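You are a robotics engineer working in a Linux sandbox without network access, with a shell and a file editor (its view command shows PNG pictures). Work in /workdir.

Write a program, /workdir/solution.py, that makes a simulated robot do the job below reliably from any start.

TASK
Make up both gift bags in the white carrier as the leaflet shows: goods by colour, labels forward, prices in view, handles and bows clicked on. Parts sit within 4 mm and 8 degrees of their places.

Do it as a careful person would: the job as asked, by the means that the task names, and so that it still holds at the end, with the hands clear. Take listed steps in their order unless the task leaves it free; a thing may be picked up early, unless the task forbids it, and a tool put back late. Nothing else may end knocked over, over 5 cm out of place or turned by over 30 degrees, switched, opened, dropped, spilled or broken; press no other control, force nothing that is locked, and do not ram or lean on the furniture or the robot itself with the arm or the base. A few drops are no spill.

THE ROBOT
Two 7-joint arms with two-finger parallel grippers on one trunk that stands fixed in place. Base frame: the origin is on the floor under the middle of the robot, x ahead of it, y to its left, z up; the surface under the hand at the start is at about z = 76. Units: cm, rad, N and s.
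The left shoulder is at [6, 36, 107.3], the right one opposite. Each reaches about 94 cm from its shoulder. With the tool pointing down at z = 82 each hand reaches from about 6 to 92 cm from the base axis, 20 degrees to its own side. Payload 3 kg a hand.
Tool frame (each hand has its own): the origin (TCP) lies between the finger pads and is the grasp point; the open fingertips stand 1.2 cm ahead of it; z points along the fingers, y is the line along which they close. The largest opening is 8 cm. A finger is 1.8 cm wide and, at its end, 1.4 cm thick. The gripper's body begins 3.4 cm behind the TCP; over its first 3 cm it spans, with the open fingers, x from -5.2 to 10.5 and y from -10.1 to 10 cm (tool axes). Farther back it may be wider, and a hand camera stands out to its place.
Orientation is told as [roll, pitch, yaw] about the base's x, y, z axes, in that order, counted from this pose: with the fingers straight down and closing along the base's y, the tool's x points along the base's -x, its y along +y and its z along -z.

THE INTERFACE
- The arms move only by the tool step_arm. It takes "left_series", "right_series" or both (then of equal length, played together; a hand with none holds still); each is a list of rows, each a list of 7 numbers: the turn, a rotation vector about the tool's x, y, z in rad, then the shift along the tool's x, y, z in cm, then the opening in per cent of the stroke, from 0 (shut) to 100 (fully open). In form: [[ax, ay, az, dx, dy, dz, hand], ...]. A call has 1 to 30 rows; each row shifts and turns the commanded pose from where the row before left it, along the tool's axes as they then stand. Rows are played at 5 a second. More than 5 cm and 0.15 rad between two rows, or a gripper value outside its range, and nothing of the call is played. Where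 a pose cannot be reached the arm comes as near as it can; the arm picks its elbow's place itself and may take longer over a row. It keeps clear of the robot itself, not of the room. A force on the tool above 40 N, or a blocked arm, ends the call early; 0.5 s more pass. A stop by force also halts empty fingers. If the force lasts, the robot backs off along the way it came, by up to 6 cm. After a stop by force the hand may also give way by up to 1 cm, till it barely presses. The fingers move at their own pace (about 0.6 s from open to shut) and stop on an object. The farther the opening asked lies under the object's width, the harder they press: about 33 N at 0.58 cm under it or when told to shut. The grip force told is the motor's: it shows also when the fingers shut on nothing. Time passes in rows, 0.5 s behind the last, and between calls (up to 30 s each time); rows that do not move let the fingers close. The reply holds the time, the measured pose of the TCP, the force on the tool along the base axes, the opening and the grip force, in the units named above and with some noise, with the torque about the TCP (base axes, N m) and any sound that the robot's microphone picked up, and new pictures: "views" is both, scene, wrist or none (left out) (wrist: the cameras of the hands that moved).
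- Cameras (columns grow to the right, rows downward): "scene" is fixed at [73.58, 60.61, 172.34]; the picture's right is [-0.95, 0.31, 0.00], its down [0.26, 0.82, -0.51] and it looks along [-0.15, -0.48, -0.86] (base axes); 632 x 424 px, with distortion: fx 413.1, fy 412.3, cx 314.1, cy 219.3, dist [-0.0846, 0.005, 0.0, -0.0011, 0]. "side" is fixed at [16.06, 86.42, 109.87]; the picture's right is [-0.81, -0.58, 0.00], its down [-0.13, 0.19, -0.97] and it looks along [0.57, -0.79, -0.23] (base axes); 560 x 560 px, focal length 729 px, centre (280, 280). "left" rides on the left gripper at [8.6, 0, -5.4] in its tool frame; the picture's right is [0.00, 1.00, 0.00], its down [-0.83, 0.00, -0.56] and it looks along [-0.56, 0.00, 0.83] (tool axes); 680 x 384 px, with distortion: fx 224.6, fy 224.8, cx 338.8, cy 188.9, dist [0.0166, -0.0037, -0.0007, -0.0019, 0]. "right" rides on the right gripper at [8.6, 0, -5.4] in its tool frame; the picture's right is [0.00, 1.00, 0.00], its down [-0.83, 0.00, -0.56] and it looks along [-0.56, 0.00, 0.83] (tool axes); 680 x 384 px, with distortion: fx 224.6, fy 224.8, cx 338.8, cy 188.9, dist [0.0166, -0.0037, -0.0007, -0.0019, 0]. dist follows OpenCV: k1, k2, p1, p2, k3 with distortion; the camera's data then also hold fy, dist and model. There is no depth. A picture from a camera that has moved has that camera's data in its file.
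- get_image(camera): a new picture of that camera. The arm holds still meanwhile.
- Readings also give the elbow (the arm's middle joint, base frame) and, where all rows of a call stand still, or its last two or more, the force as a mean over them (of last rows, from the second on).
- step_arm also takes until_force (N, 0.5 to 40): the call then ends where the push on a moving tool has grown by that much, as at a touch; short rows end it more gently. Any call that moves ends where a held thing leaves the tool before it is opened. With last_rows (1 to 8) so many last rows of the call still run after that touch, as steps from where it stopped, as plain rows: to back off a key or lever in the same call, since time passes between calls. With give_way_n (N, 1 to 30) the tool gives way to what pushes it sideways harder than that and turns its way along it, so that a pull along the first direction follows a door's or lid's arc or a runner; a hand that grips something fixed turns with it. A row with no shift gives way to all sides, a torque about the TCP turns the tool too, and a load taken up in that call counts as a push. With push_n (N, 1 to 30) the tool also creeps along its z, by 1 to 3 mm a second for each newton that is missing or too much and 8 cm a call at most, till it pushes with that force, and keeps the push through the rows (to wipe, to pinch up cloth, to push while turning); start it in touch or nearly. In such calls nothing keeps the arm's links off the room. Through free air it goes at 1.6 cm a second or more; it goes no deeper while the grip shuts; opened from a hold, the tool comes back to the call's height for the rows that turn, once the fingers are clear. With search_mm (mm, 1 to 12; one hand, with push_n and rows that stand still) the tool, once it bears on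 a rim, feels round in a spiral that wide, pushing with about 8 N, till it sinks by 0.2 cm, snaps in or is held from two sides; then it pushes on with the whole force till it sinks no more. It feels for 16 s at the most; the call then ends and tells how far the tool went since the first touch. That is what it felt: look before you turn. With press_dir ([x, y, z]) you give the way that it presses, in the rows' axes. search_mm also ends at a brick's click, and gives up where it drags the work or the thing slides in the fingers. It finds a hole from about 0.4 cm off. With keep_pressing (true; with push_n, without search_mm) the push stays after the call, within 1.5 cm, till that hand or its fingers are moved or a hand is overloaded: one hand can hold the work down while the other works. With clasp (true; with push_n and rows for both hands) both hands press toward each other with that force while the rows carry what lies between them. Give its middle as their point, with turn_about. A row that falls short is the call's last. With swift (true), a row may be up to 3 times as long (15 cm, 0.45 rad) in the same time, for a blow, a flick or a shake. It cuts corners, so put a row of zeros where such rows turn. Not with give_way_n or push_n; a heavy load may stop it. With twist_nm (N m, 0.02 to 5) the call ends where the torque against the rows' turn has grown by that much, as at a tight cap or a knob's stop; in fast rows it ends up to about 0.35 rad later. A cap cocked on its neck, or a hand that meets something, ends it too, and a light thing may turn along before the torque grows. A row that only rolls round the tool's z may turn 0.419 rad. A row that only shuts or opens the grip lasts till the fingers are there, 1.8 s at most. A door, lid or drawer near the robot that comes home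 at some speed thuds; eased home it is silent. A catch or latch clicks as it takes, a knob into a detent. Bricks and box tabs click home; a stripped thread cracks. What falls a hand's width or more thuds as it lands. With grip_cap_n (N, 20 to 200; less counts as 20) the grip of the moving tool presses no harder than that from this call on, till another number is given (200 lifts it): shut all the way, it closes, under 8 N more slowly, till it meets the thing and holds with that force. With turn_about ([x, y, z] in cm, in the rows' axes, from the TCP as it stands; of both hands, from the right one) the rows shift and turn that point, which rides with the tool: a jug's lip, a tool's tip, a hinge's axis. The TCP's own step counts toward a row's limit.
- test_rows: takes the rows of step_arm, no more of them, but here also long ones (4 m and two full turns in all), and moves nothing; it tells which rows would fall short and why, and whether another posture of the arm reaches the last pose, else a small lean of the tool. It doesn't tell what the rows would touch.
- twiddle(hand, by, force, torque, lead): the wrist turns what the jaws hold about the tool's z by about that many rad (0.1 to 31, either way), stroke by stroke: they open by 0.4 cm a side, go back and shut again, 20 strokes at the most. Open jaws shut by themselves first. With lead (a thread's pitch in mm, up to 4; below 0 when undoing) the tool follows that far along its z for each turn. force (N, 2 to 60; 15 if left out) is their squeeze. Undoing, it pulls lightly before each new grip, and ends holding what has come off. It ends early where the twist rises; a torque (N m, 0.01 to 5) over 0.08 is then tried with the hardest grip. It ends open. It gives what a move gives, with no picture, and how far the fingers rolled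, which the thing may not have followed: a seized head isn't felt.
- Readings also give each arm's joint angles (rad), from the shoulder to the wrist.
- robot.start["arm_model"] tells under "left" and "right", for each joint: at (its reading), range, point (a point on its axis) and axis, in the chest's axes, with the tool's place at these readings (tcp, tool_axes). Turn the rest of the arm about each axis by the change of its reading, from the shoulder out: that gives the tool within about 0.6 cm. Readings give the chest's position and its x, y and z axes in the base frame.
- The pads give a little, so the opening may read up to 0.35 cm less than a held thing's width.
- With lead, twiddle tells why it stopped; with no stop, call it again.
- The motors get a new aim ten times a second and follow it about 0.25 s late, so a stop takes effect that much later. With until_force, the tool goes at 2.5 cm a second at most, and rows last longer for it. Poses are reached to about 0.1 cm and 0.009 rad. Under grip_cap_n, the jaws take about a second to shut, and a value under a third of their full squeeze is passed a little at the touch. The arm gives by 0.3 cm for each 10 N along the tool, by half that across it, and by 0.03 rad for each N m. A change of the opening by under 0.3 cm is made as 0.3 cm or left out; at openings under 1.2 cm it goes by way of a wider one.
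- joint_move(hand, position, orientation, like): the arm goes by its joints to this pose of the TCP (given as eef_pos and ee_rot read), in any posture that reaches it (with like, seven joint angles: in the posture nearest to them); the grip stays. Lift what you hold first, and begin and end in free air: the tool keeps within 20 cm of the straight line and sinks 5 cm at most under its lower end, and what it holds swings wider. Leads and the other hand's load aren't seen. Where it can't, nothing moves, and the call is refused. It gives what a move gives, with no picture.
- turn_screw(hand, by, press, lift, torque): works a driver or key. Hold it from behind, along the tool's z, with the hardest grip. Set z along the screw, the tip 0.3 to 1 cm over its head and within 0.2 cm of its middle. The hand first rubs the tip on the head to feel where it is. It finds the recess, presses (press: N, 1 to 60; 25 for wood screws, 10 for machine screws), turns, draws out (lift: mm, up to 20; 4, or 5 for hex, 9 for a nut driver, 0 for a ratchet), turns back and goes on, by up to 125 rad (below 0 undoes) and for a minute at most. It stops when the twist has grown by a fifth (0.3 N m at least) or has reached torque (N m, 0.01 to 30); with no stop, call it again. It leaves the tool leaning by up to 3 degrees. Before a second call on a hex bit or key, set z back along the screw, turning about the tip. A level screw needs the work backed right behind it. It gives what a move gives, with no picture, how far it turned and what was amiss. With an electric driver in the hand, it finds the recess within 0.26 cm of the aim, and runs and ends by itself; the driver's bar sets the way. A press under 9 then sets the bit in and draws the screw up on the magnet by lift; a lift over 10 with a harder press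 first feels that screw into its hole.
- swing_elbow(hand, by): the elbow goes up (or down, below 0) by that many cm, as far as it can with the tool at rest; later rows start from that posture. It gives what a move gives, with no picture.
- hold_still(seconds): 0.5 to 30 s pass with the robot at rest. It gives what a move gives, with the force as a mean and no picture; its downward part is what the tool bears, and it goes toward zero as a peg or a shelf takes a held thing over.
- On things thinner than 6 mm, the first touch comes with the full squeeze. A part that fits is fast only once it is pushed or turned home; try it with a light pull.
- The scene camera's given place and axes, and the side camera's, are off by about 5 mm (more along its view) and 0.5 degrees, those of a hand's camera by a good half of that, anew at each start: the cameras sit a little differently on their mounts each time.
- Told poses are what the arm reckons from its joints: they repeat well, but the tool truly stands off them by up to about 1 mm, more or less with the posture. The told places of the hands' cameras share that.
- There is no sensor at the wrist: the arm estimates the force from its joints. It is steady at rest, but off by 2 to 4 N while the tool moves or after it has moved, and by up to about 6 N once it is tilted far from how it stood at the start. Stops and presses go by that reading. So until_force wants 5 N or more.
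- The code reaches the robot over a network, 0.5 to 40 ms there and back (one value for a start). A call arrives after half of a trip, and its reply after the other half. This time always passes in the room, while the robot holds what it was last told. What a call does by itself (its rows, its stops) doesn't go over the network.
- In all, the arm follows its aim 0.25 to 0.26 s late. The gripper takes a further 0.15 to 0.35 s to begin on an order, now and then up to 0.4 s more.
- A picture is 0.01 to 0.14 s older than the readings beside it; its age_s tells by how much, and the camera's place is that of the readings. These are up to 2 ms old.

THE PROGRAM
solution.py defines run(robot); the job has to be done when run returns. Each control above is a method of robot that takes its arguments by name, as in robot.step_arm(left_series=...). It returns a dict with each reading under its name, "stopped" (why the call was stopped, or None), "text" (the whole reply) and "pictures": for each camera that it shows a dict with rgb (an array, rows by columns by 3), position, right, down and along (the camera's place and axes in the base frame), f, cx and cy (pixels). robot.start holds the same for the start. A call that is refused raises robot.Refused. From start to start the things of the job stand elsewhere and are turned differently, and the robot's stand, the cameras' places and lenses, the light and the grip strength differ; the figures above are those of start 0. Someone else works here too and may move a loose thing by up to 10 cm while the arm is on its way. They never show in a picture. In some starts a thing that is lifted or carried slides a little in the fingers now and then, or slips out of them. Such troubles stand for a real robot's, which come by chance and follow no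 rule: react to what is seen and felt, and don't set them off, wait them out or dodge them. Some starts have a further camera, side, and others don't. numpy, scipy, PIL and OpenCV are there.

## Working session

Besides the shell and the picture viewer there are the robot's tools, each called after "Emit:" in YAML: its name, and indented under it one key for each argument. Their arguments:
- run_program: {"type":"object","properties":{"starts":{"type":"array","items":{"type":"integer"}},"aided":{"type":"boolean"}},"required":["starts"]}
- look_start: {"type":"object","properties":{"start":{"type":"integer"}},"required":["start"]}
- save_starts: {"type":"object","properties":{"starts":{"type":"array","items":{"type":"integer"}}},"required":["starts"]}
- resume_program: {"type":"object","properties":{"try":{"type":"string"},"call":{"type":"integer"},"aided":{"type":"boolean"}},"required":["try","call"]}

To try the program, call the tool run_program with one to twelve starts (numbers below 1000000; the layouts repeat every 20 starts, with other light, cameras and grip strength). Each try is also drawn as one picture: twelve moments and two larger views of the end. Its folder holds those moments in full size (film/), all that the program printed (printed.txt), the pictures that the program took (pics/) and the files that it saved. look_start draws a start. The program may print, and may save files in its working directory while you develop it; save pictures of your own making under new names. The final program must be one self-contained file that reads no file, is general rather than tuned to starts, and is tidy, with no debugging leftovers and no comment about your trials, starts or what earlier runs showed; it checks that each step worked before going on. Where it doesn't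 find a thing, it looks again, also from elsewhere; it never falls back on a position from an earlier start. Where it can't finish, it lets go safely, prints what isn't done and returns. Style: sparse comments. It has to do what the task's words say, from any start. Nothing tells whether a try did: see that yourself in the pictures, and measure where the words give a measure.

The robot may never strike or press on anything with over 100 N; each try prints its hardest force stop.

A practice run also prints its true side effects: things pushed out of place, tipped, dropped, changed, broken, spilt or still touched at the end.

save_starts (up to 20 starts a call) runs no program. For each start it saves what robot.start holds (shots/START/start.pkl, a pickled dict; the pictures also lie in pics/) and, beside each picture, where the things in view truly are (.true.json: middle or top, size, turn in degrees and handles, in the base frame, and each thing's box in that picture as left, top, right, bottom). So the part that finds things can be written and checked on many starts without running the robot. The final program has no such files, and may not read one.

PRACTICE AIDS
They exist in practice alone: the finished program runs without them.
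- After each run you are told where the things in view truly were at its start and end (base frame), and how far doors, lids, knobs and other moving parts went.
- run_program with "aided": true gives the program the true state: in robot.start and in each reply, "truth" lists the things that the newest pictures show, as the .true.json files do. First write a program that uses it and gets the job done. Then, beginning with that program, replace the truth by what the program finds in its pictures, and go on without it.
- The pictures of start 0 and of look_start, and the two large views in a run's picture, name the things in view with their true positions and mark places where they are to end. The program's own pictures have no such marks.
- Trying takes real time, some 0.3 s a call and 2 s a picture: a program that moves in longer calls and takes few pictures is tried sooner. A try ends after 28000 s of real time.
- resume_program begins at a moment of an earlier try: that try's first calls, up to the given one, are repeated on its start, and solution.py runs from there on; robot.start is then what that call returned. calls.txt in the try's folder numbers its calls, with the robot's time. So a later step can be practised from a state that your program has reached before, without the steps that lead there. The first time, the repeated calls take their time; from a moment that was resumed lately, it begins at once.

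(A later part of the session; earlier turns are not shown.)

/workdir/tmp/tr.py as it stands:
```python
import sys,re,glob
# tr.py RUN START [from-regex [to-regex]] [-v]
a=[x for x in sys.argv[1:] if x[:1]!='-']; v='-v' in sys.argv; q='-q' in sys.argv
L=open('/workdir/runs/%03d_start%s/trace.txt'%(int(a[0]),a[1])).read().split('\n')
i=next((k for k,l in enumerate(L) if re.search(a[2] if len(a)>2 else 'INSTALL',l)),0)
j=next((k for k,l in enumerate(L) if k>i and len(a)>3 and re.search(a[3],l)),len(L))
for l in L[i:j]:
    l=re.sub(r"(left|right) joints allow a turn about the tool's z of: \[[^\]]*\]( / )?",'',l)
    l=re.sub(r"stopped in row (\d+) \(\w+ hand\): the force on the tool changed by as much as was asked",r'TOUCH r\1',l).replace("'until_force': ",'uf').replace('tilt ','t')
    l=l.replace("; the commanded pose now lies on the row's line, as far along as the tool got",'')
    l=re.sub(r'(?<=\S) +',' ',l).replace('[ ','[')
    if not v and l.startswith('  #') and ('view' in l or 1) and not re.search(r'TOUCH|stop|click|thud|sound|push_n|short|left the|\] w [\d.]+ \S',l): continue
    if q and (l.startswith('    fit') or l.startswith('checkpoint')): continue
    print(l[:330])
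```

Emit:
run_program:
  starts: [160,161,162,163,164,165,166,167,168,169,170,171]
  aided: true

```text
start 160: the program ran to its end; ended at 1208 s after 536 calls; force stops 0; side effects: none; picture: runs/025_start160/film.png
truly, at the start (base frame, cm): white bag carrier middle [72.5, -0.7, 77.2], turned -87.0 degrees; purple gift tote middle [77.4, 37.7, 81.5], turned -90.0 degrees; violet shower gel middle [61.8, -42.9, 85.3], turned -90.0 degrees; violet body mist middle [86.1, -17.3, 85.7], turned 94.0 degrees; purple rose pouf middle [61.1, 22.7, 81.4], turned -90.0 degrees; price flag middle [75.7, 22.0, 81.5], turned -90.0 degrees; orange gift tote middle [62.9, 43.7, 81.5], turned -76.0 degrees; citrus shower gel middle [74.1, -43.1, 85.3], turned -137.0 degrees; citrus body mist middle [59.8, -33.9, 86.5], turned -38.0 degrees; orange rose pouf middle [68.7, 22.7, 81.4], turned -90.0 degrees; price flag middle [81.2, 22.0, 81.5], turned -90.0 degrees; purple tote handle middle [79.8, -33.5, 85.0], turned -90.0 degrees; purple clip bow middle [56.9, -16.1, 77.3], turned -105.0 degrees; orange tote handle middle [85.3, -33.5, 85.0], turned -90.0 degrees; orange clip bow middle [70.0, -25.3, 80.9], turned -90.0 degrees; water glass middle [60.0, -63.3, 81.3], turned -90.0 degrees
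truly, at the end (base frame, cm): white bag carrier middle [72.5, -0.7, 77.2], turned -87.0 degrees; purple gift tote middle [72.0, 8.2, 81.7], turned -87.0 degrees; violet shower gel middle [74.4, 11.1, 85.9], turned -85.0 degrees; violet body mist middle [74.6, 4.6, 87.1], turned -89.0 degrees; purple rose pouf middle [69.3, 10.0, 86.1], turned -88.0 degrees; price flag middle [68.9, -13.9, 86.2], turned -87.0 degrees; orange gift tote middle [72.9, -9.4, 81.7], turned -87.0 degrees; citrus shower gel middle [75.4, -6.4, 85.9], turned -86.0 degrees; citrus body mist middle [75.6, -12.9, 87.1], turned -86.0 degrees; orange rose pouf middle [70.3, -7.5, 86.1], turned -87.0 degrees; price flag middle [67.8, 3.6, 86.2], turned -86.0 degrees; purple tote handle middle [72.0, 8.2, 91.8], turned -87.0 degrees; purple clip bow middle [71.9, 8.2, 102.2], turned -86.0 degrees; orange tote handle middle [72.9, -9.4, 91.8], turned -87.0 degrees; orange clip bow middle [72.9, -9.4, 102.2], turned -88.0 degrees; empty gift bag back handle middle [71.5, -69.8, 100.7], turned -88.0 degrees
Both bags are made up.
real 1833s calls 536

start 161: the program ran to its end; ended at 1565 s after 805 calls; force stops 0; side effects: none; picture: runs/025_start161/film.png
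truly, at the start (base frame, cm): white bag carrier middle [74.0, -1.0, 77.2], turned -90.0 degrees; purple gift tote middle [77.4, 37.7, 81.5], turned -90.0 degrees; violet shower gel middle [61.8, -42.9, 85.3], turned -90.0 degrees; violet body mist middle [83.8, -21.6, 86.5], turned -97.0 degrees; purple rose pouf middle [61.1, 22.7, 81.4], turned -90.0 degrees; price flag middle [75.7, 22.0, 81.5], turned -90.0 degrees; orange gift tote middle [63.6, 37.7, 81.5], turned -90.0 degrees; citrus shower gel middle [70.0, -42.9, 85.3], turned -90.0 degrees; citrus body mist middle [59.3, -33.7, 86.5], turned 50.0 degrees; orange rose pouf middle [68.7, 22.7, 81.4], turned -90.0 degrees; price flag middle [81.2, 22.0, 81.5], turned -90.0 degrees; purple tote handle middle [79.8, -33.5, 85.0], turned -90.0 degrees; purple clip bow middle [57.3, -21.5, 77.9], turned 78.0 degrees; orange tote handle middle [85.3, -33.5, 85.0], turned -90.0 degrees; orange clip bow middle [67.3, -24.2, 78.8], turned -97.0 degrees; bottle board middle [72.8, -33.5, 78.4], turned -90.0 degrees
truly, at the end (base frame, cm): white bag carrier middle [74.0, -1.0, 77.2], turned -90.0 degrees; purple gift tote middle [74.0, 7.8, 81.7], turned -90.0 degrees; violet shower gel middle [61.8, -42.9, 85.3], turned -90.0 degrees; violet body mist middle [76.7, 4.1, 87.1], turned -91.0 degrees; purple rose pouf middle [71.4, 9.6, 86.1], turned -92.0 degrees; price flag middle [69.6, -14.0, 86.2], turned -90.0 degrees; orange gift tote middle [74.0, -9.7, 81.7], turned -90.0 degrees; citrus shower gel middle [76.7, -7.0, 85.9], turned -90.0 degrees; citrus body mist middle [76.5, -13.4, 87.1], turned -91.0 degrees; orange rose pouf middle [71.4, -7.8, 86.1], turned -91.0 degrees; price flag middle [69.5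, 3.4, 86.2], turned -90.0 degrees; purple tote handle middle [79.8, -33.5, 85.0], turned -90.0 degrees; purple clip bow middle [57.3, -21.5, 77.9], turned 78.0 degrees; orange tote handle middle [85.3, -33.5, 85.0], turned -90.0 degrees; orange clip bow middle [67.3, -24.1, 78.8], turned -97.0 degrees; bottle board middle [72.8, -33.5, 78.4], turned -90.0 degrees
the orange tote is not where it was
the purple gel is not where it was
the purple gel is not where it was
the purple gel could not be taken
the purple gel is not where it was
the purple gel was not found
the purple mist is not where it was
the pose was not reached
no free way for the right hand
no free way for the right hand
no free way for the right hand
no free way for the right hand
no free way for the right hand
no free way for the right hand
no free way for the right hand
no free way for the right hand
no free way for the right hand
no free way for the right hand
no free way for the right hand
no free way for the right hand
no free way for the right hand
no free way for the right hand
no free way for the right hand
no free way for the right hand
no free way for the right hand
no free way for the right hand
no free way for the right hand
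no free way for the right hand
Not done: purple gel onto purple tote, purple handle onto purple tote, orange handle onto orange tote, purple bow onto purple handle, orange bow onto orange handle
real 2123s calls 805

start 162: the program ran to its end; ended at 1157 s after 551 calls; force stops 0; side effects: none; picture: runs/025_start162/film.png
truly, at the start (base frame, cm): white bag carrier middle [79.0, 4.0, 77.2], turned -90.0 degrees; purple gift tote middle [80.7, 44.6, 81.5], turned -87.0 degrees; violet shower gel middle [68.2, -35.2, 85.3], turned -2.0 degrees; violet body mist middle [75.0, -29.4, 86.5], turned -90.0 degrees; purple rose pouf middle [65.3, 20.6, 80.6], turned -160.0 degrees; price flag middle [79.9, 28.9, 81.5], turned -87.0 degrees; orange gift tote middle [66.9, 43.8, 81.5], turned -87.0 degrees; citrus shower gel middle [75.0, -37.9, 85.3], turned -90.0 degrees; citrus body mist middle [80.5, -22.1, 86.5], turned -8.0 degrees; orange rose pouf middle [72.9, 29.2, 81.4], turned -87.0 degrees; price flag middle [85.4, 29.2, 81.5], turned -87.0 degrees; purple tote handle middle [84.8, -28.5, 85.0], turned -90.0 degrees; purple clip bow middle [63.4, -16.6, 78.1], turned 36.0 degrees; orange tote handle middle [90.3, -28.5, 85.0], turned -90.0 degrees; orange clip bow middle [72.5, -17.7, 78.8], turned -128.0 degrees; bag board middle [74.1, 38.0, 77.5], turned -87.0 degrees
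truly, at the end (base frame, cm): white bag carrier middle [79.0, 4.0, 77.2], turned -90.0 degrees; purple gift tote middle [79.1, 12.7, 81.7], turned -90.0 degrees; violet shower gel middle [81.8, 15.4, 85.9], turned -89.0 degrees; violet body mist middle [81.7, 9.2, 87.1], turned -90.0 degrees; purple rose pouf middle [76.5, 14.7, 86.1], turned -89.0 degrees; price flag middle [74.8, -9.1, 86.2], turned -91.0 degrees; orange gift tote middle [79.1, -4.7, 81.7], turned -91.0 degrees; citrus shower gel middle [81.7, -2.0, 85.9], turned -91.0 degrees; citrus body mist middle [81.6, -8.3, 87.1], turned -90.0 degrees; orange rose pouf middle [76.4, -2.9, 86.1], turned -91.0 degrees; price flag middle [74.4, 8.3, 86.2], turned -90.0 degrees; purple tote handle middle [79.1, 12.7, 91.8], turned -90.0 degrees; purple clip bow middle [79.1, 12.7, 102.2], turned -91.0 degrees; orange tote handle middle [79.1, -4.7, 91.8], turned -91.0 degrees; orange clip bow middle [79.0, -4.7, 102.2], turned -92.0 degrees; water glass middle [65.0, -58.3, 81.3], turned -90.0 degrees
Both bags are made up.
real 1740s calls 551

start 163: the program ran to its end; ended at 1237 s after 584 calls; force stops 0; side effects: none; picture: runs/025_start163/film.png
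truly, at the start (base frame, cm): white bag carrier middle [78.1, 4.1, 77.2], turned -93.0 degrees; purple gift tote middle [82.4, 42.7, 81.5], turned -90.0 degrees; violet shower gel middle [69.1, -36.7, 85.3], turned 2.0 degrees; violet body mist middle [80.1, -28.8, 86.5], turned 5.0 degrees; purple rose pouf middle [63.6, 21.0, 80.6], turned 152.0 degrees; price flag middle [80.7, 27.0, 81.5], turned -90.0 degrees; orange gift tote middle [68.6, 42.7, 81.5], turned -90.0 degrees; citrus shower gel middle [76.2, -38.0, 85.3], turned -87.0 degrees; citrus body mist middle [67.7, -29.9, 86.5], turned -87.0 degrees; orange rose pouf middle [73.7, 27.7, 81.4], turned -90.0 degrees; price flag middle [86.2, 27.0, 81.5], turned -90.0 degrees; purple tote handle middle [85.6, -28.2, 85.0], turned -87.0 degrees; purple clip bow middle [63.7, -21.6, 78.3], turned -107.0 degrees; orange tote handle middle [91.1, -27.9, 85.0], turned -87.0 degrees; orange clip bow middle [74.0, -20.8, 80.3], turned 86.0 degrees; bottle board middle [78.6, -28.5, 78.4], turned -87.0 degrees
truly, at the end (base frame, cm): white bag carrier middle [78.1, 4.1, 77.2], turned -93.0 degrees; purple gift tote middle [78.6, 12.8, 81.7], turned -93.0 degrees; violet shower gel middle [81.3, 15.2, 85.9], turned -93.0 degrees; violet body mist middle [81.1, 9.0, 87.1], turned -92.0 degrees; purple rose pouf middle [76.1, 14.7, 86.1], turned -94.0 degrees; price flag middle [72.9, -8.8, 86.2], turned -94.0 degrees; orange gift tote middle [77.7, -4.7, 81.7], turned -94.0 degrees; citrus shower gel middle [80.3, -2.3, 85.9], turned -97.0 degrees; citrus body mist middle [79.9, -8.5, 87.1], turned -95.0 degrees; orange rose pouf middle [75.1, -2.6, 86.1], turned -94.0 degrees; price flag middle [73.7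, 8.6, 86.2], turned -93.0 degrees; purple tote handle middle [78.6, 12.8, 91.8], turned -93.0 degrees; purple clip bow middle [78.6, 12.8, 102.2], turned -92.0 degrees; orange tote handle middle [77.7, -4.7, 91.8], turned -94.0 degrees; orange clip bow middle [77.6, -4.7, 102.2], turned -95.0 degrees; water glass middle [65.0, -58.3, 81.3], turned -90.0 degrees
Both bags are made up.
real 1947s calls 584

start 164: the program ran to its end; ended at 1394 s after 639 calls; force stops 0; side effects: none; picture: runs/025_start164/film.png
truly, at the start (base frame, cm): white bag carrier middle [71.5, -1.1, 77.2], turned -88.0 degrees; purple gift tote middle [77.4, 37.7, 81.5], turned -90.0 degrees; violet shower gel middle [63.8, -42.2, 85.3], turned -90.0 degrees; violet body mist middle [69.4, -32.6, 86.5], turned -162.0 degrees; purple rose pouf middle [61.1, 22.7, 81.4], turned -90.0 degrees; price flag middle [75.7, 22.0, 81.5], turned -90.0 degrees; orange gift tote middle [63.6, 37.7, 81.5], turned -90.0 degrees; citrus shower gel middle [72.0, -42.2, 85.3], turned -90.0 degrees; citrus body mist middle [60.8, -33.3, 86.5], turned -52.0 degrees; orange rose pouf middle [68.7, 22.7, 81.4], turned -90.0 degrees; price flag middle [81.2, 22.0, 81.5], turned -90.0 degrees; purple tote handle middle [81.7, -32.7, 85.0], turned -90.0 degrees; purple clip bow middle [60.7, -25.4, 78.6], turned -74.0 degrees; orange tote handle middle [87.2, -32.7, 85.0], turned -90.0 degrees; orange clip bow middle [74.4, -24.9, 78.8], turned 99.0 degrees; water glass middle [60.0, -63.3, 81.3], turned -90.0 degrees
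truly, at the end (base frame, cm): white bag carrier middle [71.5, -1.1, 77.2], turned -88.0 degrees; purple gift tote middle [71.4, 7.7, 81.7], turned -88.0 degrees; violet shower gel middle [74.0, 10.5, 85.9], turned -86.0 degrees; violet body mist middle [74.1, 4.1, 87.1], turned -90.0 degrees; purple rose pouf middle [68.7, 9.5, 86.1], turned -89.0 degrees; price flag middle [67.4, -14.3, 86.2], turned -88.0 degrees; orange gift tote middle [71.9, -9.8, 81.7], turned -88.0 degrees; citrus shower gel middle [74.5, -7.0, 85.9], turned -91.0 degrees; citrus body mist middle [74.5, -13.3, 87.1], turned -87.0 degrees; orange rose pouf middle [69.1, -7.8, 86.1], turned -89.0 degrees; price flag middle [66.8, 3.2, 86.2], turned -88.0 degrees; purple tote handle middle [71.4, 7.7, 91.8], turned -88.0 degrees; purple clip bow middle [71.3, 7.7, 102.2], turned -89.0 degrees; orange tote handle middle [71.9, -9.8, 91.8], turned -88.0 degrees; orange clip bow middle [71.9, -9.8, 102.2], turned -87.0 degrees; empty gift bag back handle middle [71.5, -69.8, 100.7], turned -88.0 degrees
stopped in row 4 (right hand): the held thing left the tool; the commanded pose is now the measured one
the purple gel slipped out of the hand
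Both bags are made up.
real 2014s calls 639

start 165: the program ran to its end; ended at 1474 s after 666 calls; force stops 0; side effects: none; picture: runs/025_start165/film.png
truly, at the start (base frame, cm): white bag carrier middle [69.0, -6.0, 77.2], turned -90.0 degrees; purple gift tote middle [71.3, 36.2, 81.5], turned -89.0 degrees; violet shower gel middle [57.8, -47.6, 85.3], turned -91.0 degrees; violet body mist middle [67.6, -36.7, 86.5], turned 89.0 degrees; purple rose pouf middle [55.3, 20.9, 81.4], turned -89.0 degrees; price flag middle [69.9, 20.5, 81.5], turned -89.0 degrees; orange gift tote middle [57.5, 35.9, 81.5], turned -89.0 degrees; citrus shower gel middle [66.0, -47.8, 85.3], turned -91.0 degrees; citrus body mist middle [55.7, -38.6, 86.5], turned -87.0 degrees; orange rose pouf middle [62.9, 21.1, 81.4], turned -89.0 degrees; price flag middle [75.4, 20.6, 81.5], turned -89.0 degrees; purple tote handle middle [76.0, -38.5, 85.0], turned -91.0 degrees; purple clip bow middle [53.8, -26.6, 78.0], turned -117.0 degrees; orange tote handle middle [81.5, -38.6, 85.0], turned -91.0 degrees; orange clip bow middle [67.5, -24.1, 79.2], turned 173.0 degrees; bottle board middle [69.0, -38.4, 78.4], turned -91.0 degrees
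truly, at the end (base frame, cm): white bag carrier middle [69.0, -6.0, 77.2], turned -90.0 degrees; purple gift tote middle [69.0, 2.7, 81.7], turned -90.0 degrees; violet shower gel middle [71.5, 5.3, 85.9], turned -92.0 degrees; violet body mist middle [71.7, -0.9, 87.1], turned -90.0 degrees; purple rose pouf middle [66.4, 4.6, 86.1], turned -90.0 degrees; price flag middle [64.3, -19.1, 86.2], turned -90.0 degrees; orange gift tote middle [68.9, -14.7, 81.7], turned -90.0 degrees; citrus shower gel middle [71.6, -12.0, 85.9], turned -90.0 degrees; citrus body mist middle [71.4, -18.4, 87.1], turned -89.0 degrees; orange rose pouf middle [66.3, -12.7, 86.1], turned -90.0 degrees; price flag middle [64.4, -1.7, 86.2], turned -90.0 degrees; purple tote handle middle [69.0, 2.7, 91.8], turned -90.0 degrees; purple clip bow middle [69.0, 2.7, 102.2], turned -90.0 degrees; orange tote handle middle [79.6, 6.8, 83.9], turned 90.0 degrees; orange clip bow middle [67.5, -24.4, 79.1], turned 174.0 degrees; 25 dollar hang tag middle [53.8, 53.7, 76.0], turned 177.0 degrees
the orange gel is not where it was
stopped in row 10 (right hand): the held thing left the tool; the commanded pose is now the measured one
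the orange handle slipped out of the hand
the orange handle was not found
the orange handle cannot be handled as it is
the orange handle cannot be handled as it is
the orange handle cannot be handled as it is
the orange handle cannot be handled as it is
the orange handle cannot be handled as it is
Not done: orange handle onto orange tote, orange bow onto orange handle
real 2009s calls 666

start 166: the program ran to its end; ended at 1164 s after 518 calls; force stops 0; side effects: none; picture: runs/025_start166/film.png
truly, at the start (base frame, cm): white bag carrier middle [74.0, 9.0, 77.2], turned -90.0 degrees; purple gift tote middle [77.4, 47.7, 81.5], turned -90.0 degrees; violet shower gel middle [59.7, -32.2, 85.3], turned -8.0 degrees; violet body mist middle [70.2, -24.2, 86.5], turned -86.0 degrees; purple rose pouf middle [61.1, 32.7, 81.4], turned -90.0 degrees; price flag middle [75.7, 32.0, 81.5], turned -90.0 degrees; orange gift tote middle [63.6, 47.7, 81.5], turned -90.0 degrees; citrus shower gel middle [74.2, -31.0, 85.3], turned 18.0 degrees; citrus body mist middle [60.2, -24.1, 86.5], turned 110.0 degrees; orange rose pouf middle [68.7, 32.7, 81.4], turned -90.0 degrees; price flag middle [81.2, 32.0, 81.5], turned -90.0 degrees; purple tote handle middle [79.9, -22.6, 85.0], turned -86.0 degrees; purple clip bow middle [60.7, -8.2, 77.6], turned -102.0 degrees; orange tote handle middle [85.4, -22.2, 85.0], turned -86.0 degrees; orange clip bow middle [69.5, -15.2, 80.9], turned -86.0 degrees; empty gift bag back handle middle [71.5, -59.8, 100.7], turned -88.0 degrees
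truly, at the end (base frame, cm): white bag carrier middle [74.0, 9.0, 77.2], turned -90.0 degrees; purple gift tote middle [74.1, 17.7, 81.7], turned -90.0 degrees; violet shower gel middle [76.8, 20.4, 85.9], turned -88.0 degrees; violet body mist middle [76.7, 13.9, 87.1], turned -91.0 degrees; purple rose pouf middle [71.7, 19.7, 86.1], turned -91.0 degrees; price flag middle [69.9, -4.0, 86.2], turned -90.0 degrees; orange gift tote middle [74.1, 0.3, 81.7], turned -90.0 degrees; citrus shower gel middle [76.9, 2.9, 85.9], turned -95.0 degrees; citrus body mist middle [76.7, -3.3, 87.1], turned -87.0 degrees; orange rose pouf middle [71.5, 2.3, 86.1], turned -90.0 degrees; price flag middle [69.5, 13.4, 86.2], turned -90.0 degrees; purple tote handle middle [74.1, 17.7, 91.8], turned -90.0 degrees; purple clip bow middle [74.1, 17.7, 102.2], turned -88.0 degrees; orange tote handle middle [74.1, 0.3, 91.8], turned -90.0 degrees; orange clip bow middle [74.1, 0.3, 102.2], turned -89.0 degrees; empty gift bag back handle middle [71.5, -59.8, 100.7], turned -88.0 degrees
Both bags are made up.
real 1774s calls 518

start 167: the program ran to its end; ended at 1412 s after 688 calls; force stops 0; side effects: none; picture: runs/025_start167/film.png
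truly, at the start (base frame, cm): white bag carrier middle [78.7, -1.1, 77.2], turned -87.0 degrees; purple gift tote middle [82.4, 37.7, 81.5], turned -90.0 degrees; violet shower gel middle [64.1, -41.2, 85.3], turned -169.0 degrees; violet body mist middle [75.0, -34.4, 86.5], turned -90.0 degrees; purple rose pouf middle [66.1, 22.7, 81.4], turned -90.0 degrees; price flag middle [80.7, 22.0, 81.5], turned -90.0 degrees; orange gift tote middle [68.0, 41.1, 81.5], turned 71.0 degrees; citrus shower gel middle [78.0, -43.3, 85.3], turned -22.0 degrees; citrus body mist middle [66.8, -34.4, 86.5], turned -90.0 degrees; orange rose pouf middle [64.7, 14.6, 80.6], turned -87.0 degrees; price flag middle [86.2, 22.0, 81.5], turned -90.0 degrees; purple tote handle middle [84.8, -33.5, 85.0], turned -90.0 degrees; purple clip bow middle [63.7, -17.8, 77.7], turned -123.0 degrees; orange tote handle middle [90.3, -33.5, 85.0], turned -90.0 degrees; orange clip bow middle [69.5, -29.2, 79.0], turned -67.0 degrees; empty gift bag back handle middle [76.5, -69.8, 100.7], turned -88.0 degrees
truly, at the end (base frame, cm): white bag carrier middle [78.7, -1.1, 77.2], turned -87.0 degrees; purple gift tote middle [78.2, 7.6, 81.7], turned -87.0 degrees; violet shower gel middle [80.6, 10.4, 85.9], turned -86.0 degrees; violet body mist middle [81.0, 4.0, 87.1], turned -87.0 degrees; purple rose pouf middle [75.5, 9.3, 86.1], turned -87.0 degrees; price flag middle [74.0, 3.0, 86.2], turned -88.0 degrees; orange gift tote middle [79.2, -9.8, 81.7], turned -87.0 degrees; citrus shower gel middle [81.6, -6.9, 85.9], turned -87.0 degrees; citrus body mist middle [81.9, -13.3, 87.1], turned -86.0 degrees; orange rose pouf middle [76.5, -8.0, 86.1], turned -86.0 degrees; price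 flag middle [75.1, -14.4, 86.2], turned -87.0 degrees; purple tote handle middle [78.2, 7.6, 91.8], turned -87.0 degrees; purple clip bow middle [78.2, 7.6, 102.2], turned -86.0 degrees; orange tote handle middle [79.2, -9.8, 91.8], turned -87.0 degrees; orange clip bow middle [79.1, -9.8, 102.2], turned -87.0 degrees
the orange bow did not go in
the orange bow did not go in
Both bags are made up.
real 2124s calls 688

start 168: the program ran to its end; ended at 1299 s after 594 calls; force stops 0; side effects: none; picture: runs/025_start168/film.png
truly, at the start (base frame, cm): white bag carrier middle [79.0, 4.0, 77.2], turned -90.0 degrees; purple gift tote middle [82.4, 42.7, 81.5], turned -90.0 degrees; violet shower gel middle [66.8, -37.9, 85.3], turned -90.0 degrees; violet body mist middle [77.1, -29.3, 86.5], turned 154.0 degrees; purple rose pouf middle [66.1, 27.7, 81.4], turned -90.0 degrees; price flag middle [80.7, 27.0, 81.5], turned -90.0 degrees; orange gift tote middle [68.6, 42.7, 81.5], turned -90.0 degrees; citrus shower gel middle [75.0, -37.9, 85.3], turned -90.0 degrees; citrus body mist middle [66.8, -29.4, 86.5], turned -90.0 degrees; orange rose pouf middle [73.7, 27.7, 81.4], turned -90.0 degrees; price flag middle [86.2, 27.0, 81.5], turned -90.0 degrees; purple tote handle middle [84.8, -28.5, 85.0], turned -90.0 degrees; purple clip bow middle [63.9, -16.6, 78.1], turned 44.0 degrees; orange tote handle middle [90.3, -28.5, 85.0], turned -90.0 degrees; orange clip bow middle [77.1, -17.3, 78.8], turned 120.0 degrees; bag board middle [75.5, 36.5, 77.5], turned -90.0 degrees
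truly, at the end (base frame, cm): white bag carrier middle [79.0, 4.0, 77.2], turned -90.0 degrees; purple gift tote middle [78.9, 12.7, 81.7], turned -90.0 degrees; violet shower gel middle [81.5, 15.3, 85.9], turned -91.0 degrees; violet body mist middle [81.4, 9.0, 87.1], turned -92.0 degrees; purple rose pouf middle [76.3, 14.4, 86.1], turned -89.0 degrees; price flag middle [74.4, -9.2, 86.2], turned -90.0 degrees; orange gift tote middle [78.9, -4.7, 81.7], turned -90.0 degrees; citrus shower gel middle [81.5, -1.9, 85.9], turned -87.0 degrees; citrus body mist middle [81.5, -8.3, 87.1], turned -89.0 degrees; orange rose pouf middle [76.2, -2.9, 86.1], turned -89.0 degrees; price flag middle [74.5, 8.3, 86.2], turned -90.0 degrees; purple tote handle middle [78.9, 12.7, 91.8], turned -90.0 degrees; purple clip bow middle [78.9, 12.7, 102.2], turned -90.0 degrees; orange tote handle middle [78.9, -4.7, 91.8], turned -89.0 degrees; orange clip bow middle [78.9, -4.7, 102.2], turned -87.0 degrees; water glass middle [65.0, -58.3, 81.3], turned -90.0 degrees
Both bags are made up.
real 1968s calls 594

start 169: the program ran to its end; ended at 1158 s after 537 calls; force stops 0; side effects: none; picture: runs/025_start169/film.png
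truly, at the start (base frame, cm): white bag carrier middle [74.0, -1.0, 77.2], turned -90.0 degrees; purple gift tote middle [76.9, 38.7, 81.5], turned -90.0 degrees; violet shower gel middle [62.0, -41.1, 85.3], turned -123.0 degrees; violet body mist middle [70.0, -34.4, 86.5], turned -90.0 degrees; purple rose pouf middle [60.6, 23.7, 81.4], turned -90.0 degrees; price flag middle [75.2, 23.0, 81.5], turned -90.0 degrees; orange gift tote middle [63.4, 37.6, 81.5], turned -99.0 degrees; citrus shower gel middle [70.0, -42.9, 85.3], turned -90.0 degrees; citrus body mist middle [62.5, -17.1, 85.7], turned 13.0 degrees; orange rose pouf middle [68.2, 23.7, 81.4], turned -90.0 degrees; price flag middle [80.7, 23.0, 81.5], turned -90.0 degrees; purple tote handle middle [79.8, -33.5, 85.0], turned -90.0 degrees; purple clip bow middle [56.6, -25.7, 77.8], turned 123.0 degrees; orange tote handle middle [85.3, -33.5, 85.0], turned -90.0 degrees; orange clip bow middle [70.0, -25.3, 80.9], turned -90.0 degrees; bag board middle [70.0, 32.5, 77.5], turned -90.0 degrees
truly, at the end (base frame, cm): white bag carrier middle [74.0, -1.0, 77.2], turned -90.0 degrees; purple gift tote middle [73.9, 7.7, 81.7], turned -90.0 degrees; violet shower gel middle [76.5, 10.2, 85.9], turned -95.0 degrees; violet body mist middle [76.5, 4.0, 87.1], turned -90.0 degrees; purple rose pouf middle [71.4, 9.5, 86.1], turned -91.0 degrees; price flag middle [69.7, -14.1, 86.2], turned -91.0 degrees; orange gift tote middle [74.0, -9.8, 81.7], turned -91.0 degrees; citrus shower gel middle [76.8, -7.3, 85.9], turned -90.0 degrees; citrus body mist middle [76.5, -13.6, 87.1], turned -93.0 degrees; orange rose pouf middle [71.4, -7.8, 86.1], turned -91.0 degrees; price flag middle [69.3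, 3.3, 86.2], turned -90.0 degrees; purple tote handle middle [73.9, 7.7, 91.8], turned -90.0 degrees; purple clip bow middle [73.9, 7.7, 102.2], turned -90.0 degrees; orange tote handle middle [74.0, -9.8, 91.8], turned -91.0 degrees; orange clip bow middle [74.0, -9.8, 102.2], turned -91.0 degrees; empty gift bag back handle middle [71.5, -69.8, 100.7], turned -88.0 degrees
the purple bow could not be taken
Both bags are made up.
real 1727s calls 537

start 170: the program ran to its end; ended at 1457 s after 653 calls; force stops 0; side effects: none; picture: runs/025_start170/film.png
truly, at the start (base frame, cm): white bag carrier middle [77.9, -0.5, 77.2], turned -86.0 degrees; purple gift tote middle [80.6, 39.5, 81.5], turned -86.0 degrees; violet shower gel middle [68.2, -42.5, 85.3], turned -88.0 degrees; violet body mist middle [81.3, -25.9, 86.5], turned -96.0 degrees; purple rose pouf middle [65.4, 23.5, 81.4], turned -86.0 degrees; price flag middle [80.0, 23.7, 81.5], turned -86.0 degrees; orange gift tote middle [66.9, 38.6, 81.5], turned -86.0 degrees; citrus shower gel middle [81.0, -41.0, 85.3], turned 8.0 degrees; citrus body mist middle [67.9, -34.0, 86.5], turned -88.0 degrees; orange rose pouf middle [73.0, 24.0, 81.4], turned -86.0 degrees; price flag middle [85.5, 24.1, 81.5], turned -86.0 degrees; purple tote handle middle [85.9, -32.5, 85.0], turned -88.0 degrees; purple clip bow middle [67.5, -24.9, 80.9], turned -88.0 degrees; orange tote handle middle [91.3, -32.3, 85.0], turned -88.0 degrees; orange clip bow middle [72.6, -24.0, 78.8], turned -91.0 degrees; bottle board middle [78.8, -32.7, 78.4], turned -88.0 degrees
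truly, at the end (base frame, cm): white bag carrier middle [77.9, -0.5, 77.2], turned -86.0 degrees; purple gift tote middle [77.4, 8.2, 81.7], turned -86.0 degrees; violet shower gel middle [79.8, 11.0, 85.9], turned -86.0 degrees; violet body mist middle [80.3, 4.8, 87.1], turned -86.0 degrees; purple rose pouf middle [74.5, 9.9, 86.1], turned -87.0 degrees; price flag middle [74.4, -13.9, 86.2], turned -86.0 degrees; orange gift tote middle [78.3, -9.1, 81.7], turned -86.0 degrees; citrus shower gel middle [80.8, -6.3, 85.9], turned -88.0 degrees; citrus body mist middle [81.0, -12.6, 87.1], turned -84.0 degrees; orange rose pouf middle [75.5, -7.3, 86.1], turned -87.0 degrees; price flag middle [73.5, 3.5, 86.2], turned -86.0 degrees; purple tote handle middle [77.4, 8.2, 91.8], turned 93.0 degrees; purple clip bow middle [77.4, 8.2, 102.2], turned -85.0 degrees; orange tote handle middle [78.3, -9.1, 91.8], turned -86.0 degrees; orange clip bow middle [78.3, -9.1, 102.2], turned -85.0 degrees; water glass middle [65.0, -63.3, 81.3], turned -90.0 degrees
stopped in row 5 (right hand): the held thing left the tool; the commanded pose is now the measured one
the purple handle slipped out of the hand
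solution.py:2385: UserWarning: Gimbal lock detected. Setting third angle to zero since it is not possible to uniquely determine all angles.
  if name != 'lower': note(TAG[0].upper() if name == 'install' else ' ' + TAG[0], *(['%s %s c%.1f w%.1f' % (st[0].arm.name, st[0].action, st[0].cost, st[0].grasp.width), s6(st[0].grasp.frame)] if st else []))
Both bags are made up.
real 2081s calls 653

start 171: the program ran to its end; ended at 1429 s after 631 calls; force stops 0; side effects: none; picture: runs/025_start171/film.png
truly, at the start (base frame, cm): white bag carrier middle [71.4, 4.2, 77.2], turned -92.0 degrees; purple gift tote middle [77.4, 42.7, 81.5], turned -90.0 degrees; violet shower gel middle [61.8, -37.9, 85.3], turned -90.0 degrees; violet body mist middle [90.4, -3.5, 78.3], turned 178.0 degrees; purple rose pouf middle [61.1, 27.7, 81.4], turned -90.0 degrees; price flag middle [75.7, 27.0, 81.5], turned -90.0 degrees; orange gift tote middle [63.6, 42.7, 81.5], turned -90.0 degrees; citrus shower gel middle [70.0, -37.9, 85.3], turned -90.0 degrees; citrus body mist middle [61.8, -29.4, 86.5], turned -90.0 degrees; orange rose pouf middle [68.7, 27.7, 81.4], turned -90.0 degrees; price flag middle [81.2, 27.0, 81.5], turned -90.0 degrees; purple tote handle middle [79.8, -28.5, 85.0], turned -90.0 degrees; purple clip bow middle [56.9, -12.2, 77.5], turned 99.0 degrees; orange tote handle middle [85.3, -28.5, 85.0], turned -90.0 degrees; orange clip bow middle [59.2, -21.7, 78.7], turned -80.0 degrees; bottle board middle [72.8, -28.5, 78.4], turned -90.0 degrees
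truly, at the end (base frame, cm): white bag carrier middle [71.4, 4.2, 77.2], turned -92.0 degrees; purple gift tote middle [71.8, 13.0, 81.7], turned -92.0 degrees; violet shower gel middle [74.5, 15.7, 85.9], turned -92.0 degrees; violet body mist middle [74.2, 9.3, 87.1], turned -90.0 degrees; purple rose pouf middle [69.3, 14.9, 86.1], turned -94.0 degrees; price flag middle [66.8, -8.7, 86.2], turned -92.0 degrees; orange gift tote middle [71.2, -4.5, 81.7], turned -92.0 degrees; citrus shower gel middle [73.9, -1.8, 85.9], turned -93.0 degrees; citrus body mist middle [73.5, -8.3, 87.1], turned -94.0 degrees; orange rose pouf middle [68.7, -2.5, 86.1], turned -92.0 degrees; price flag middle [67.0, 8.7, 86.2], turned -92.0 degrees; purple tote handle middle [71.8, 13.0, 91.8], turned -92.0 degrees; purple clip bow middle [71.8, 13.0, 102.2], turned -93.0 degrees; orange tote handle middle [71.2, -4.5, 91.8], turned -92.0 degrees; orange clip bow middle [71.1, -4.5, 102.2], turned -91.0 degrees; empty gift bag back handle middle [71.5, -64.8, 100.7], turned -88.0 degrees
the purple mist is not where it was
Both bags are made up.
real 2124s calls 631
```

```bash
cd /workdir; python tmp/tr.py 025 161 "PURPLE GEL INSTALL" "ORANGE GEL INSTALL" | cut -c1-220 | head -120
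```

```text
PURPLE GEL INSTALL
checkpoint 245
 purple gel fetch right seat c1.6 w3.6 [0.00 0.00 15.40|180.0 -30.0 120.0]
    fit [74] purple gel s0.28 n25 d [0.00 0.00 -0.00|0.0 0.0 0.0] err [22.68 21.08 -0.32] yaw -104.9 t1.8/0 LOST
   !! fetch Astray the purple gel is not where it was
 purple gel seek
    fit [75, 76, 77, 78, 79] purple gel s0.26/0.20 n174 d [0.00 0.00 -0.00|0.0 0.0 0.0] err [22.68 21.08 -0.32] yaw -104.9 t1.8/0 LOST
    fit [83, 82, 93, 84, 85, 80, 78, 79] leaflet s0.98/0.98 n988 d [0.02 -0.01 -0.02|0.1 0.0 0.1] 
    fit [93, 85, 79, 94, 86, 91, 83, 90] carrier s0.79/0.80 n4874 d [-0.03 0.04 0.06|0.8 0.1 0.0] err [0.05 0.06 0.03] yaw 0.0 t0.8/0 
    fit [76, 75, 78, 77, 79, 91, 95, 94] purple gel s0.31/0.33 n451 d [0.00 0.00 -0.00|0.0 0.0 0.0] err [22.68 21.08 -0.32] yaw -104.9 t1.8/0 LOST
    find purple gel True s0.34 [83.68 -21.61 75.55|-0.2 -0.3 7.5] unfaced err [21.83 21.31 -1.25] yaw 97.5 t0.4/0
    fit [79, 89, 77, 88, 95, 91, 90, 92] orange gel s0.46/0.43 n580 d [-0.03 -0.04 0.08|-0.0 0.1 0.2] err [0.02 0.13 0.03] yaw 3.7 t0.7/0 
    fit [89, 88, 95, 91, 90, 78, 87, 80] purple mist s0.37/0.35 n527 d [-0.00 0.00 0.00|0.0 0.0 0.0] err [-22.15 -21.4 3.09] yaw 163.8 t6.0/0 LOST
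    find purple mist True s0.37 [60.98 -43.22 79.78|3.2 3.1 45.0] unfaced err [-22.08 -21.63 2.96] yaw 142.0 t4.4/0
    fit [90, 89, 95, 91, 88, 78, 93, 92] orange mist s0.64/0.62 n958 d [0.02 0.01 0.01|0.1 0.0 -0.0] err [0.04 0.03 0.11] yaw -0.3 t0.0/0 
    fit [77, 75, 79, 91, 76, 89, 78, 88] purple handle s0.81/0.81 n1545 d [-0.01 0.02 -0.00|0.1 -0.0 0.2] err [0. 0.04 -0.04] yaw -0.1 t0.1/0 
    fit [77, 75, 76, 91, 79, 78, 88, 90] orange handle s0.75/0.75 n1306 d [0.00 0.04 0.01|0.2 0.1 0.2] err [-0.04 0.05 -0.03] yaw 0.0 t0.3/0 
    fit [90, 92, 78, 93, 91, 95, 77, 94] purple bow s0.66/0.64 n775 d [0.00 0.05 0.01|-0.8 -0.1 0.4] err [0.02 0.06 0.04] yaw -0.2 t69.4/67 
    fit [79, 77, 78, 91, 94, 76, 90, 93] orange bow s0.57/0.57 n665 d [0.02 -0.01 0.02|1.9 0.9 0.9] err [0.09 0.02 -0.05] yaw 0.8 t103.2/101 
 purple gel inspect
    find purple gel False s0.16 unfaced err [21.83 21.31 -1.25] yaw 97.5 t0.4/0
    fit [96, 97, 98, 99, 100] purple gel s0.23/0.24 n195 d [-0.00 -0.00 0.00|0.0 0.0 0.0] err [21.83 21.31 -1.25] yaw 97.5 t0.4/0 LOST
 purple gel fetch right seat c2.4 w3.6 [0.00 0.00 15.40|-180.0 -30.0 75.0]
    fit [101] purple gel s0.24 n19 d [-0.00 -0.00 0.00|0.0 0.0 0.0] err [21.83 21.31 -1.25] yaw 97.5 t0.4/0 LOST
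   !! fetch Astray the purple gel is not where it was
 purple gel seek
    fit [102, 103, 104, 105, 106] purple gel s0.17/0.14 n127 d [-0.00 -0.00 0.00|0.0 0.0 0.0] err [21.83 21.31 -1.25] yaw 97.5 t0.4/0 LOST
    fit [110, 109, 120, 111, 112, 107, 102, 106] leaflet s0.98/0.98 n830 d [0.00 -0.01 -0.01|-0.1 -0.1 -0.1] 
    fit [120, 112, 105, 121, 113, 118, 104, 102] carrier s0.79/0.78 n4617 d [0.03 -0.01 -0.03|-0.2 -0.0 -0.1] err [0.04 0.02 0.01] yaw -0.1 t0.6/0 
    fit [105, 102, 103, 104, 106, 122, 121, 118] purple gel s0.24/0.22 n279 d [-0.00 -0.00 0.00|0.0 0.0 0.0] err [21.83 21.31 -1.25] yaw 97.5 t0.4/0 LOST
    find purple gel False s0.24 unfaced err [21.83 21.31 -1.25] yaw 97.5 t0.4/0
    fit [116, 104, 115, 122, 118, 103, 117, 119] orange gel s0.52/0.52 n757 d [0.05 0.02 -0.06|-0.1 -0.4 -1.7] err [0.05 0.08 -0.03] yaw 2.0 t0.3/0 
    fit [116, 115, 122, 118, 103, 117, 106, 114] purple mist s0.37/0.34 n495 d [0.00 -0.00 -0.00|0.0 0.0 0.0] err [-22.08 -21.63 2.96] yaw 144.0 t4.4/0 LOST
    find purple mist True s0.38 [61.00 -43.27 79.88|1.4 -4.3 175.0] unfaced err [-22.06 -21.5 3.05] yaw -86.0 t4.5/0
    fit [117, 116, 122, 118, 115, 106, 120, 119] orange mist s0.64/0.64 n1000 d [-0.01 -0.00 -0.01|-0.1 0.1 -0.2] err [0.04 0.03 0.1 ] yaw -0.5 t0.2/0 
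    fit [102, 104, 118, 116, 106, 115, 117, 119] purple handle s0.80/0.79 n1425 d [0.01 -0.02 0.00|-0.0 -0.0 -0.1] err [-0.01 0.03 -0.03] yaw -0.2 t0.1/0 
    fit [102, 103, 104, 105, 118, 106, 115, 117] orange handle s0.75/0.75 n1167 d [0.00 0.02 -0.01|0.0 -0.1 0.0] err [-0.02 0.05 -0.04] yaw 0.1 t0.2/0 
    fit [117, 119, 106, 120, 118, 122, 102, 121] purple bow s0.63/0.62 n769 d [0.01 0.02 0.00|-0.8 0.2 0.4] err [0.02 0.07 0.06] yaw 0.2 t68.6/67 
    fit [104, 103, 102, 106, 118, 121, 105, 117] orange bow s0.54/0.54 n607 d [-0.02 -0.00 0.02|0.6 -0.2 -0.6] err [0.07 0.05 -0.06] yaw 0.7 t103.7/101 
 purple gel fetch right seat c2.4 w3.6 [0.00 0.00 15.40|-180.0 -30.0 75.0]
    fit [123] purple gel s0.23 n18 d [-0.00 -0.00 0.00|0.0 0.0 0.0] err [21.83 21.31 -1.25] yaw 97.5 t0.4/0 LOST
  #358 777.4 r 8 {uf7} [83.56 -22.44 92.72] F [0.2 -0.2 3.5] w 5.8 TOUCH r8
  #359 778.6 r 2 {uf7} [83.47 -22.46 92.7 ] F [0.8 -0.1 1.7] w 5.8 TOUCH r2
   !! fetch Astray the purple gel could not be taken
 purple gel seek
    fit [124, 125, 126, 127, 128] purple gel s0.17/0.16 n139 d [-0.00 -0.00 0.00|0.0 0.0 0.0] err [21.83 21.31 -1.25] yaw 97.5 t0.4/0 LOST
    fit [132, 131, 142, 133, 134, 129, 124, 128] leaflet s0.98/0.98 n831 d [-0.01 0.00 0.00|-0.1 0.0 -0.0] 
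    fit [142, 134, 127, 143, 135, 140, 126, 124] carrier s0.80/0.79 n4675 d [-0.00 0.01 -0.01|-0.2 -0.0 0.0] err [0.05 0.03 0. ] yaw -0.0 t0.4/0 
    fit [127, 124, 125, 126, 128, 144, 143, 140] purple gel s0.24/0.24 n309 d [-0.00 -0.00 0.00|0.0 0.0 0.0] err [21.83 21.31 -1.25] yaw 97.5 t0.4/0 LOST
    find purple gel False s0.23 unfaced err [21.83 21.31 -1.25] yaw 97.5 t0.4/0
    fit [138, 126, 137, 144, 140, 125, 139, 141] orange gel s0.51/0.50 n734 d [0.00 -0.01 -0.00|-0.1 0.1 -0.3] err [0.04 0.07 -0.04] yaw 1.7 t0.4/0 
    fit [138, 137, 144, 140, 125, 139, 128, 136] purple mist s0.28/0.27 n550 d [-0.00 0.00 0.00|0.0 0.0 0.0] err [-22.06 -21.4 3.05] yaw -86.0 t4.5/0 LOST
    find purple mist True s0.37 [60.92 -43.17 79.93|3.4 3.8 41.4] unfaced err [-22.02 -21.49 3.09] yaw 140.4 t5.1/0
    fit [139, 138, 144, 140, 137, 128, 142, 141] orange mist s0.65/0.64 n999 d [-0.00 -0.01 -0.01|0.0 0.0 1.2] err [0.05 0.02 0.1 ] yaw 0.8 t0.1/0 
    fit [124, 126, 140, 138, 128, 125, 137, 139] purple handle s0.80/0.80 n1386 d [-0.00 0.00 0.00|0.1 0.1 0.0] err [-0.01 0.03 -0.03] yaw -0.2 t0.1/0 
    fit [124, 126, 125, 127, 140, 128, 137, 139] orange handle s0.74/0.74 n1171 d [0.01 0.00 -0.00|-0.0 -0.0 -0.0] err [-0.02 0.04 -0.04] yaw 0.0 t0.2/0 
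    fit [139, 141, 128, 142, 140, 144, 124, 143] purple bow s0.63/0.63 n777 d [-0.00 -0.03 -0.00|0.6 0.1 -0.0] err [0.03 0.07 0.03] yaw 0.3 t69.2/67 
    fit [126, 125, 124, 128, 143, 140, 127, 139] orange bow s0.52/0.52 n587 d [0.02 -0.00 -0.00|0.3 0.3 0.6] err [0.07 0.03 -0.06] yaw 0.9 t104.1/101 
 purple gel fetch right seat c3.7 w3.6 [0.00 0.00 15.40|180.0 -45.0 75.0]
    fit [145] purple gel s0.23 n20 d [-0.00 -0.00 0.00|0.0 0.0 0.0] err [21.83 21.31 -1.25] yaw 97.5 t0.4/0 LOST
 purple gel seat
    fit [146, 147, 148] purple gel s0.22/0.40/0.35/0.37 n150 d [0.63 0.31 1.24|-1.0 -4.4 11.5] err [15.27 52.63 14.16] yaw 11.2 t4.2/0 
    fit [146, 147, 148] purple gel s0.38/0.38/0.37/0.38 n149 d [-0.03 -0.01 0.05|0.1 -0.3 -0.6] err [15.25 52.66 14.21] yaw 10.6 t4.5/0 
    fit [146, 147, 148] purple tote s0.69/0.68/0.69 n799 d [-0.02 0.02 -0.01|-0.5 -0.1 -0.2] err [-0.05 0.12 0.09] yaw -0.2 t0.1/0 
 purple gel seat
    fit [149, 150] purple gel s0.54/0.46 n128 d [0.35 0.16 0.11|1.2 -2.7 1.5] err [15.2 52.95 13.01] yaw 0.9 t2.7/0 
    fit [149, 150] purple gel s0.53/0.42/0.53 n120 d [0.05 0.02 0.04|0.3 -0.8 0.9] err [15.23 52.9 13.05] yaw 1.8 t3.5/0 
    fit [149, 150] purple tote s0.62/0.63/0.62 n555 d [0.05 0.01 -0.01|-0.1 -0.1 0.1] err [-0.04 0.07 0.08] yaw -0.1 t0.1/0 
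 purple gel rest
    fit [151, 152, 153] purple gel s0.36/0.34/0.36/0.31 n142 d [0.18 0.07 -0.24|0.3 -1.8 0.7] err [-1.56 43.14 1.63] yaw 150.5 t1.9/0 
    fit [151, 152, 153] purple gel s0.36/0.34/0.29/0.30 n140 d [0.09 0.04 -0.04|0.4 -1.4 0.4] err [-1.55 43.24 1.59] yaw 150.9 t3.3/0 
  #447 1009.0 r 12 {uf6} [59.98 0.42 90.36] F [-0.3 2.5 -4.6] w 4.29 TOUCH r9
    fit [154, 155] purple gel s0.15/0.19 n63 d [0.00 0.00 0.00|0.0 0.0 0.0] err [-1.76 42.84 -0.8 ] yaw 150.0 t0.0/0 LOST
   !! rest Astray the purple gel is not where it was
 purple gel seek
    fit [156, 157, 158, 159, 160] purple gel s0.22/0.21 n219 d [0.00 0.00 0.00|0.0 0.0 0.0] err [-1.76 42.84 -0.8 ] yaw 150.0 t0.0/0 LOST
    fit [164, 163, 174, 160, 165, 166, 156, 161] leaflet s0.99/0.99 n1127 d [-0.01 0.03 -0.02|-0.1 0.1 0.1] 
    fit [160, 156, 158, 174, 166, 175, 167, 172] carrier s0.76/0.75 n3881 d [-0.00 -0.03 0.11|0.9 0.0 0.1] err [0.02 0.03 0.11] yaw 0.1 t1.3/0 
    fit [157, 156, 159, 160, 174, 166, 165, 175] purple gel s0.22/0.24 n364 d [0.00 0.00 0.00|0.0 0.0 0.0] err [-1.76 42.84 -0.8 ] yaw 150.0 t0.0/0 LOST
    find purple gel False s0.17 unfaced err [-1.76 42.84 -0.8 ] yaw 150.0 t0.0/0
    fit [170, 169, 176, 172, 171, 173, 174, 168] orange gel s0.54/0.50 n679 d [-0.04 0.01 0.01|0.1 0.3 1.5] err [0.05 0.12 -0.02] yaw 3.2 t0.7/0 
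    fit [170, 169, 176, 172, 171, 168, 161, 174] purple mist s0.35/0.36 n437 d [-0.00 -0.00 0.00|0.0 0.0 0.0] err [1.18 -44.49 3.89] yaw -82.6 t5.1/0 LOST
    find purple mist True s0.46 [61.43 -43.93 79.87|-3.8 3.3 36.6] unfaced err [0.88 -44.38 3.83] yaw -87.4 t5.0/0
    fit [171, 170, 176, 172, 169, 174, 173, 168] orange mist s0.65/0.64 n989 d [-0.00 0.00 0.00|-0.1 -0.1 -1.3] err [0.05 0.02 0.1 ] yaw -0.6 t0.2/0 
    fit [172, 170, 169, 171, 173, 159, 174, 176] purple handle s0.83/0.83 n1459 d [-0.00 -0.02 0.00|-0.1 -0.2 0.0] err [-0.03 0.03 -0.03] yaw -0.2 t0.2/0 
    fit [172, 169, 171, 173, 159, 170, 167, 176] orange handle s0.63/0.64 n1062 d [-0.00 -0.01 -0.00|0.0 0.0 -0.2] err [-0.03 0.04 -0.05] yaw -0.1 t0.2/0 
    fit [171, 173, 174, 172, 176, 158, 175, 170] purple bow s0.66/0.65 n773 d [-0.04 -0.02 -0.01|1.1 -1.3 0.2] err [0.01 0.04 0.01] yaw -0.9 t70.4/67 
    fit [156, 172, 175, 171, 174, 173, 176, 170] orange bow s0.61/0.60 n757 d [-0.03 -0.00 -0.03|-2.0 -1.1 -0.4] err [0.1 0.05 -0.05] yaw -0.1 t102.0/101 
   !! seek Trouble the purple gel was not found
 = purple gel None False real 1623s
```

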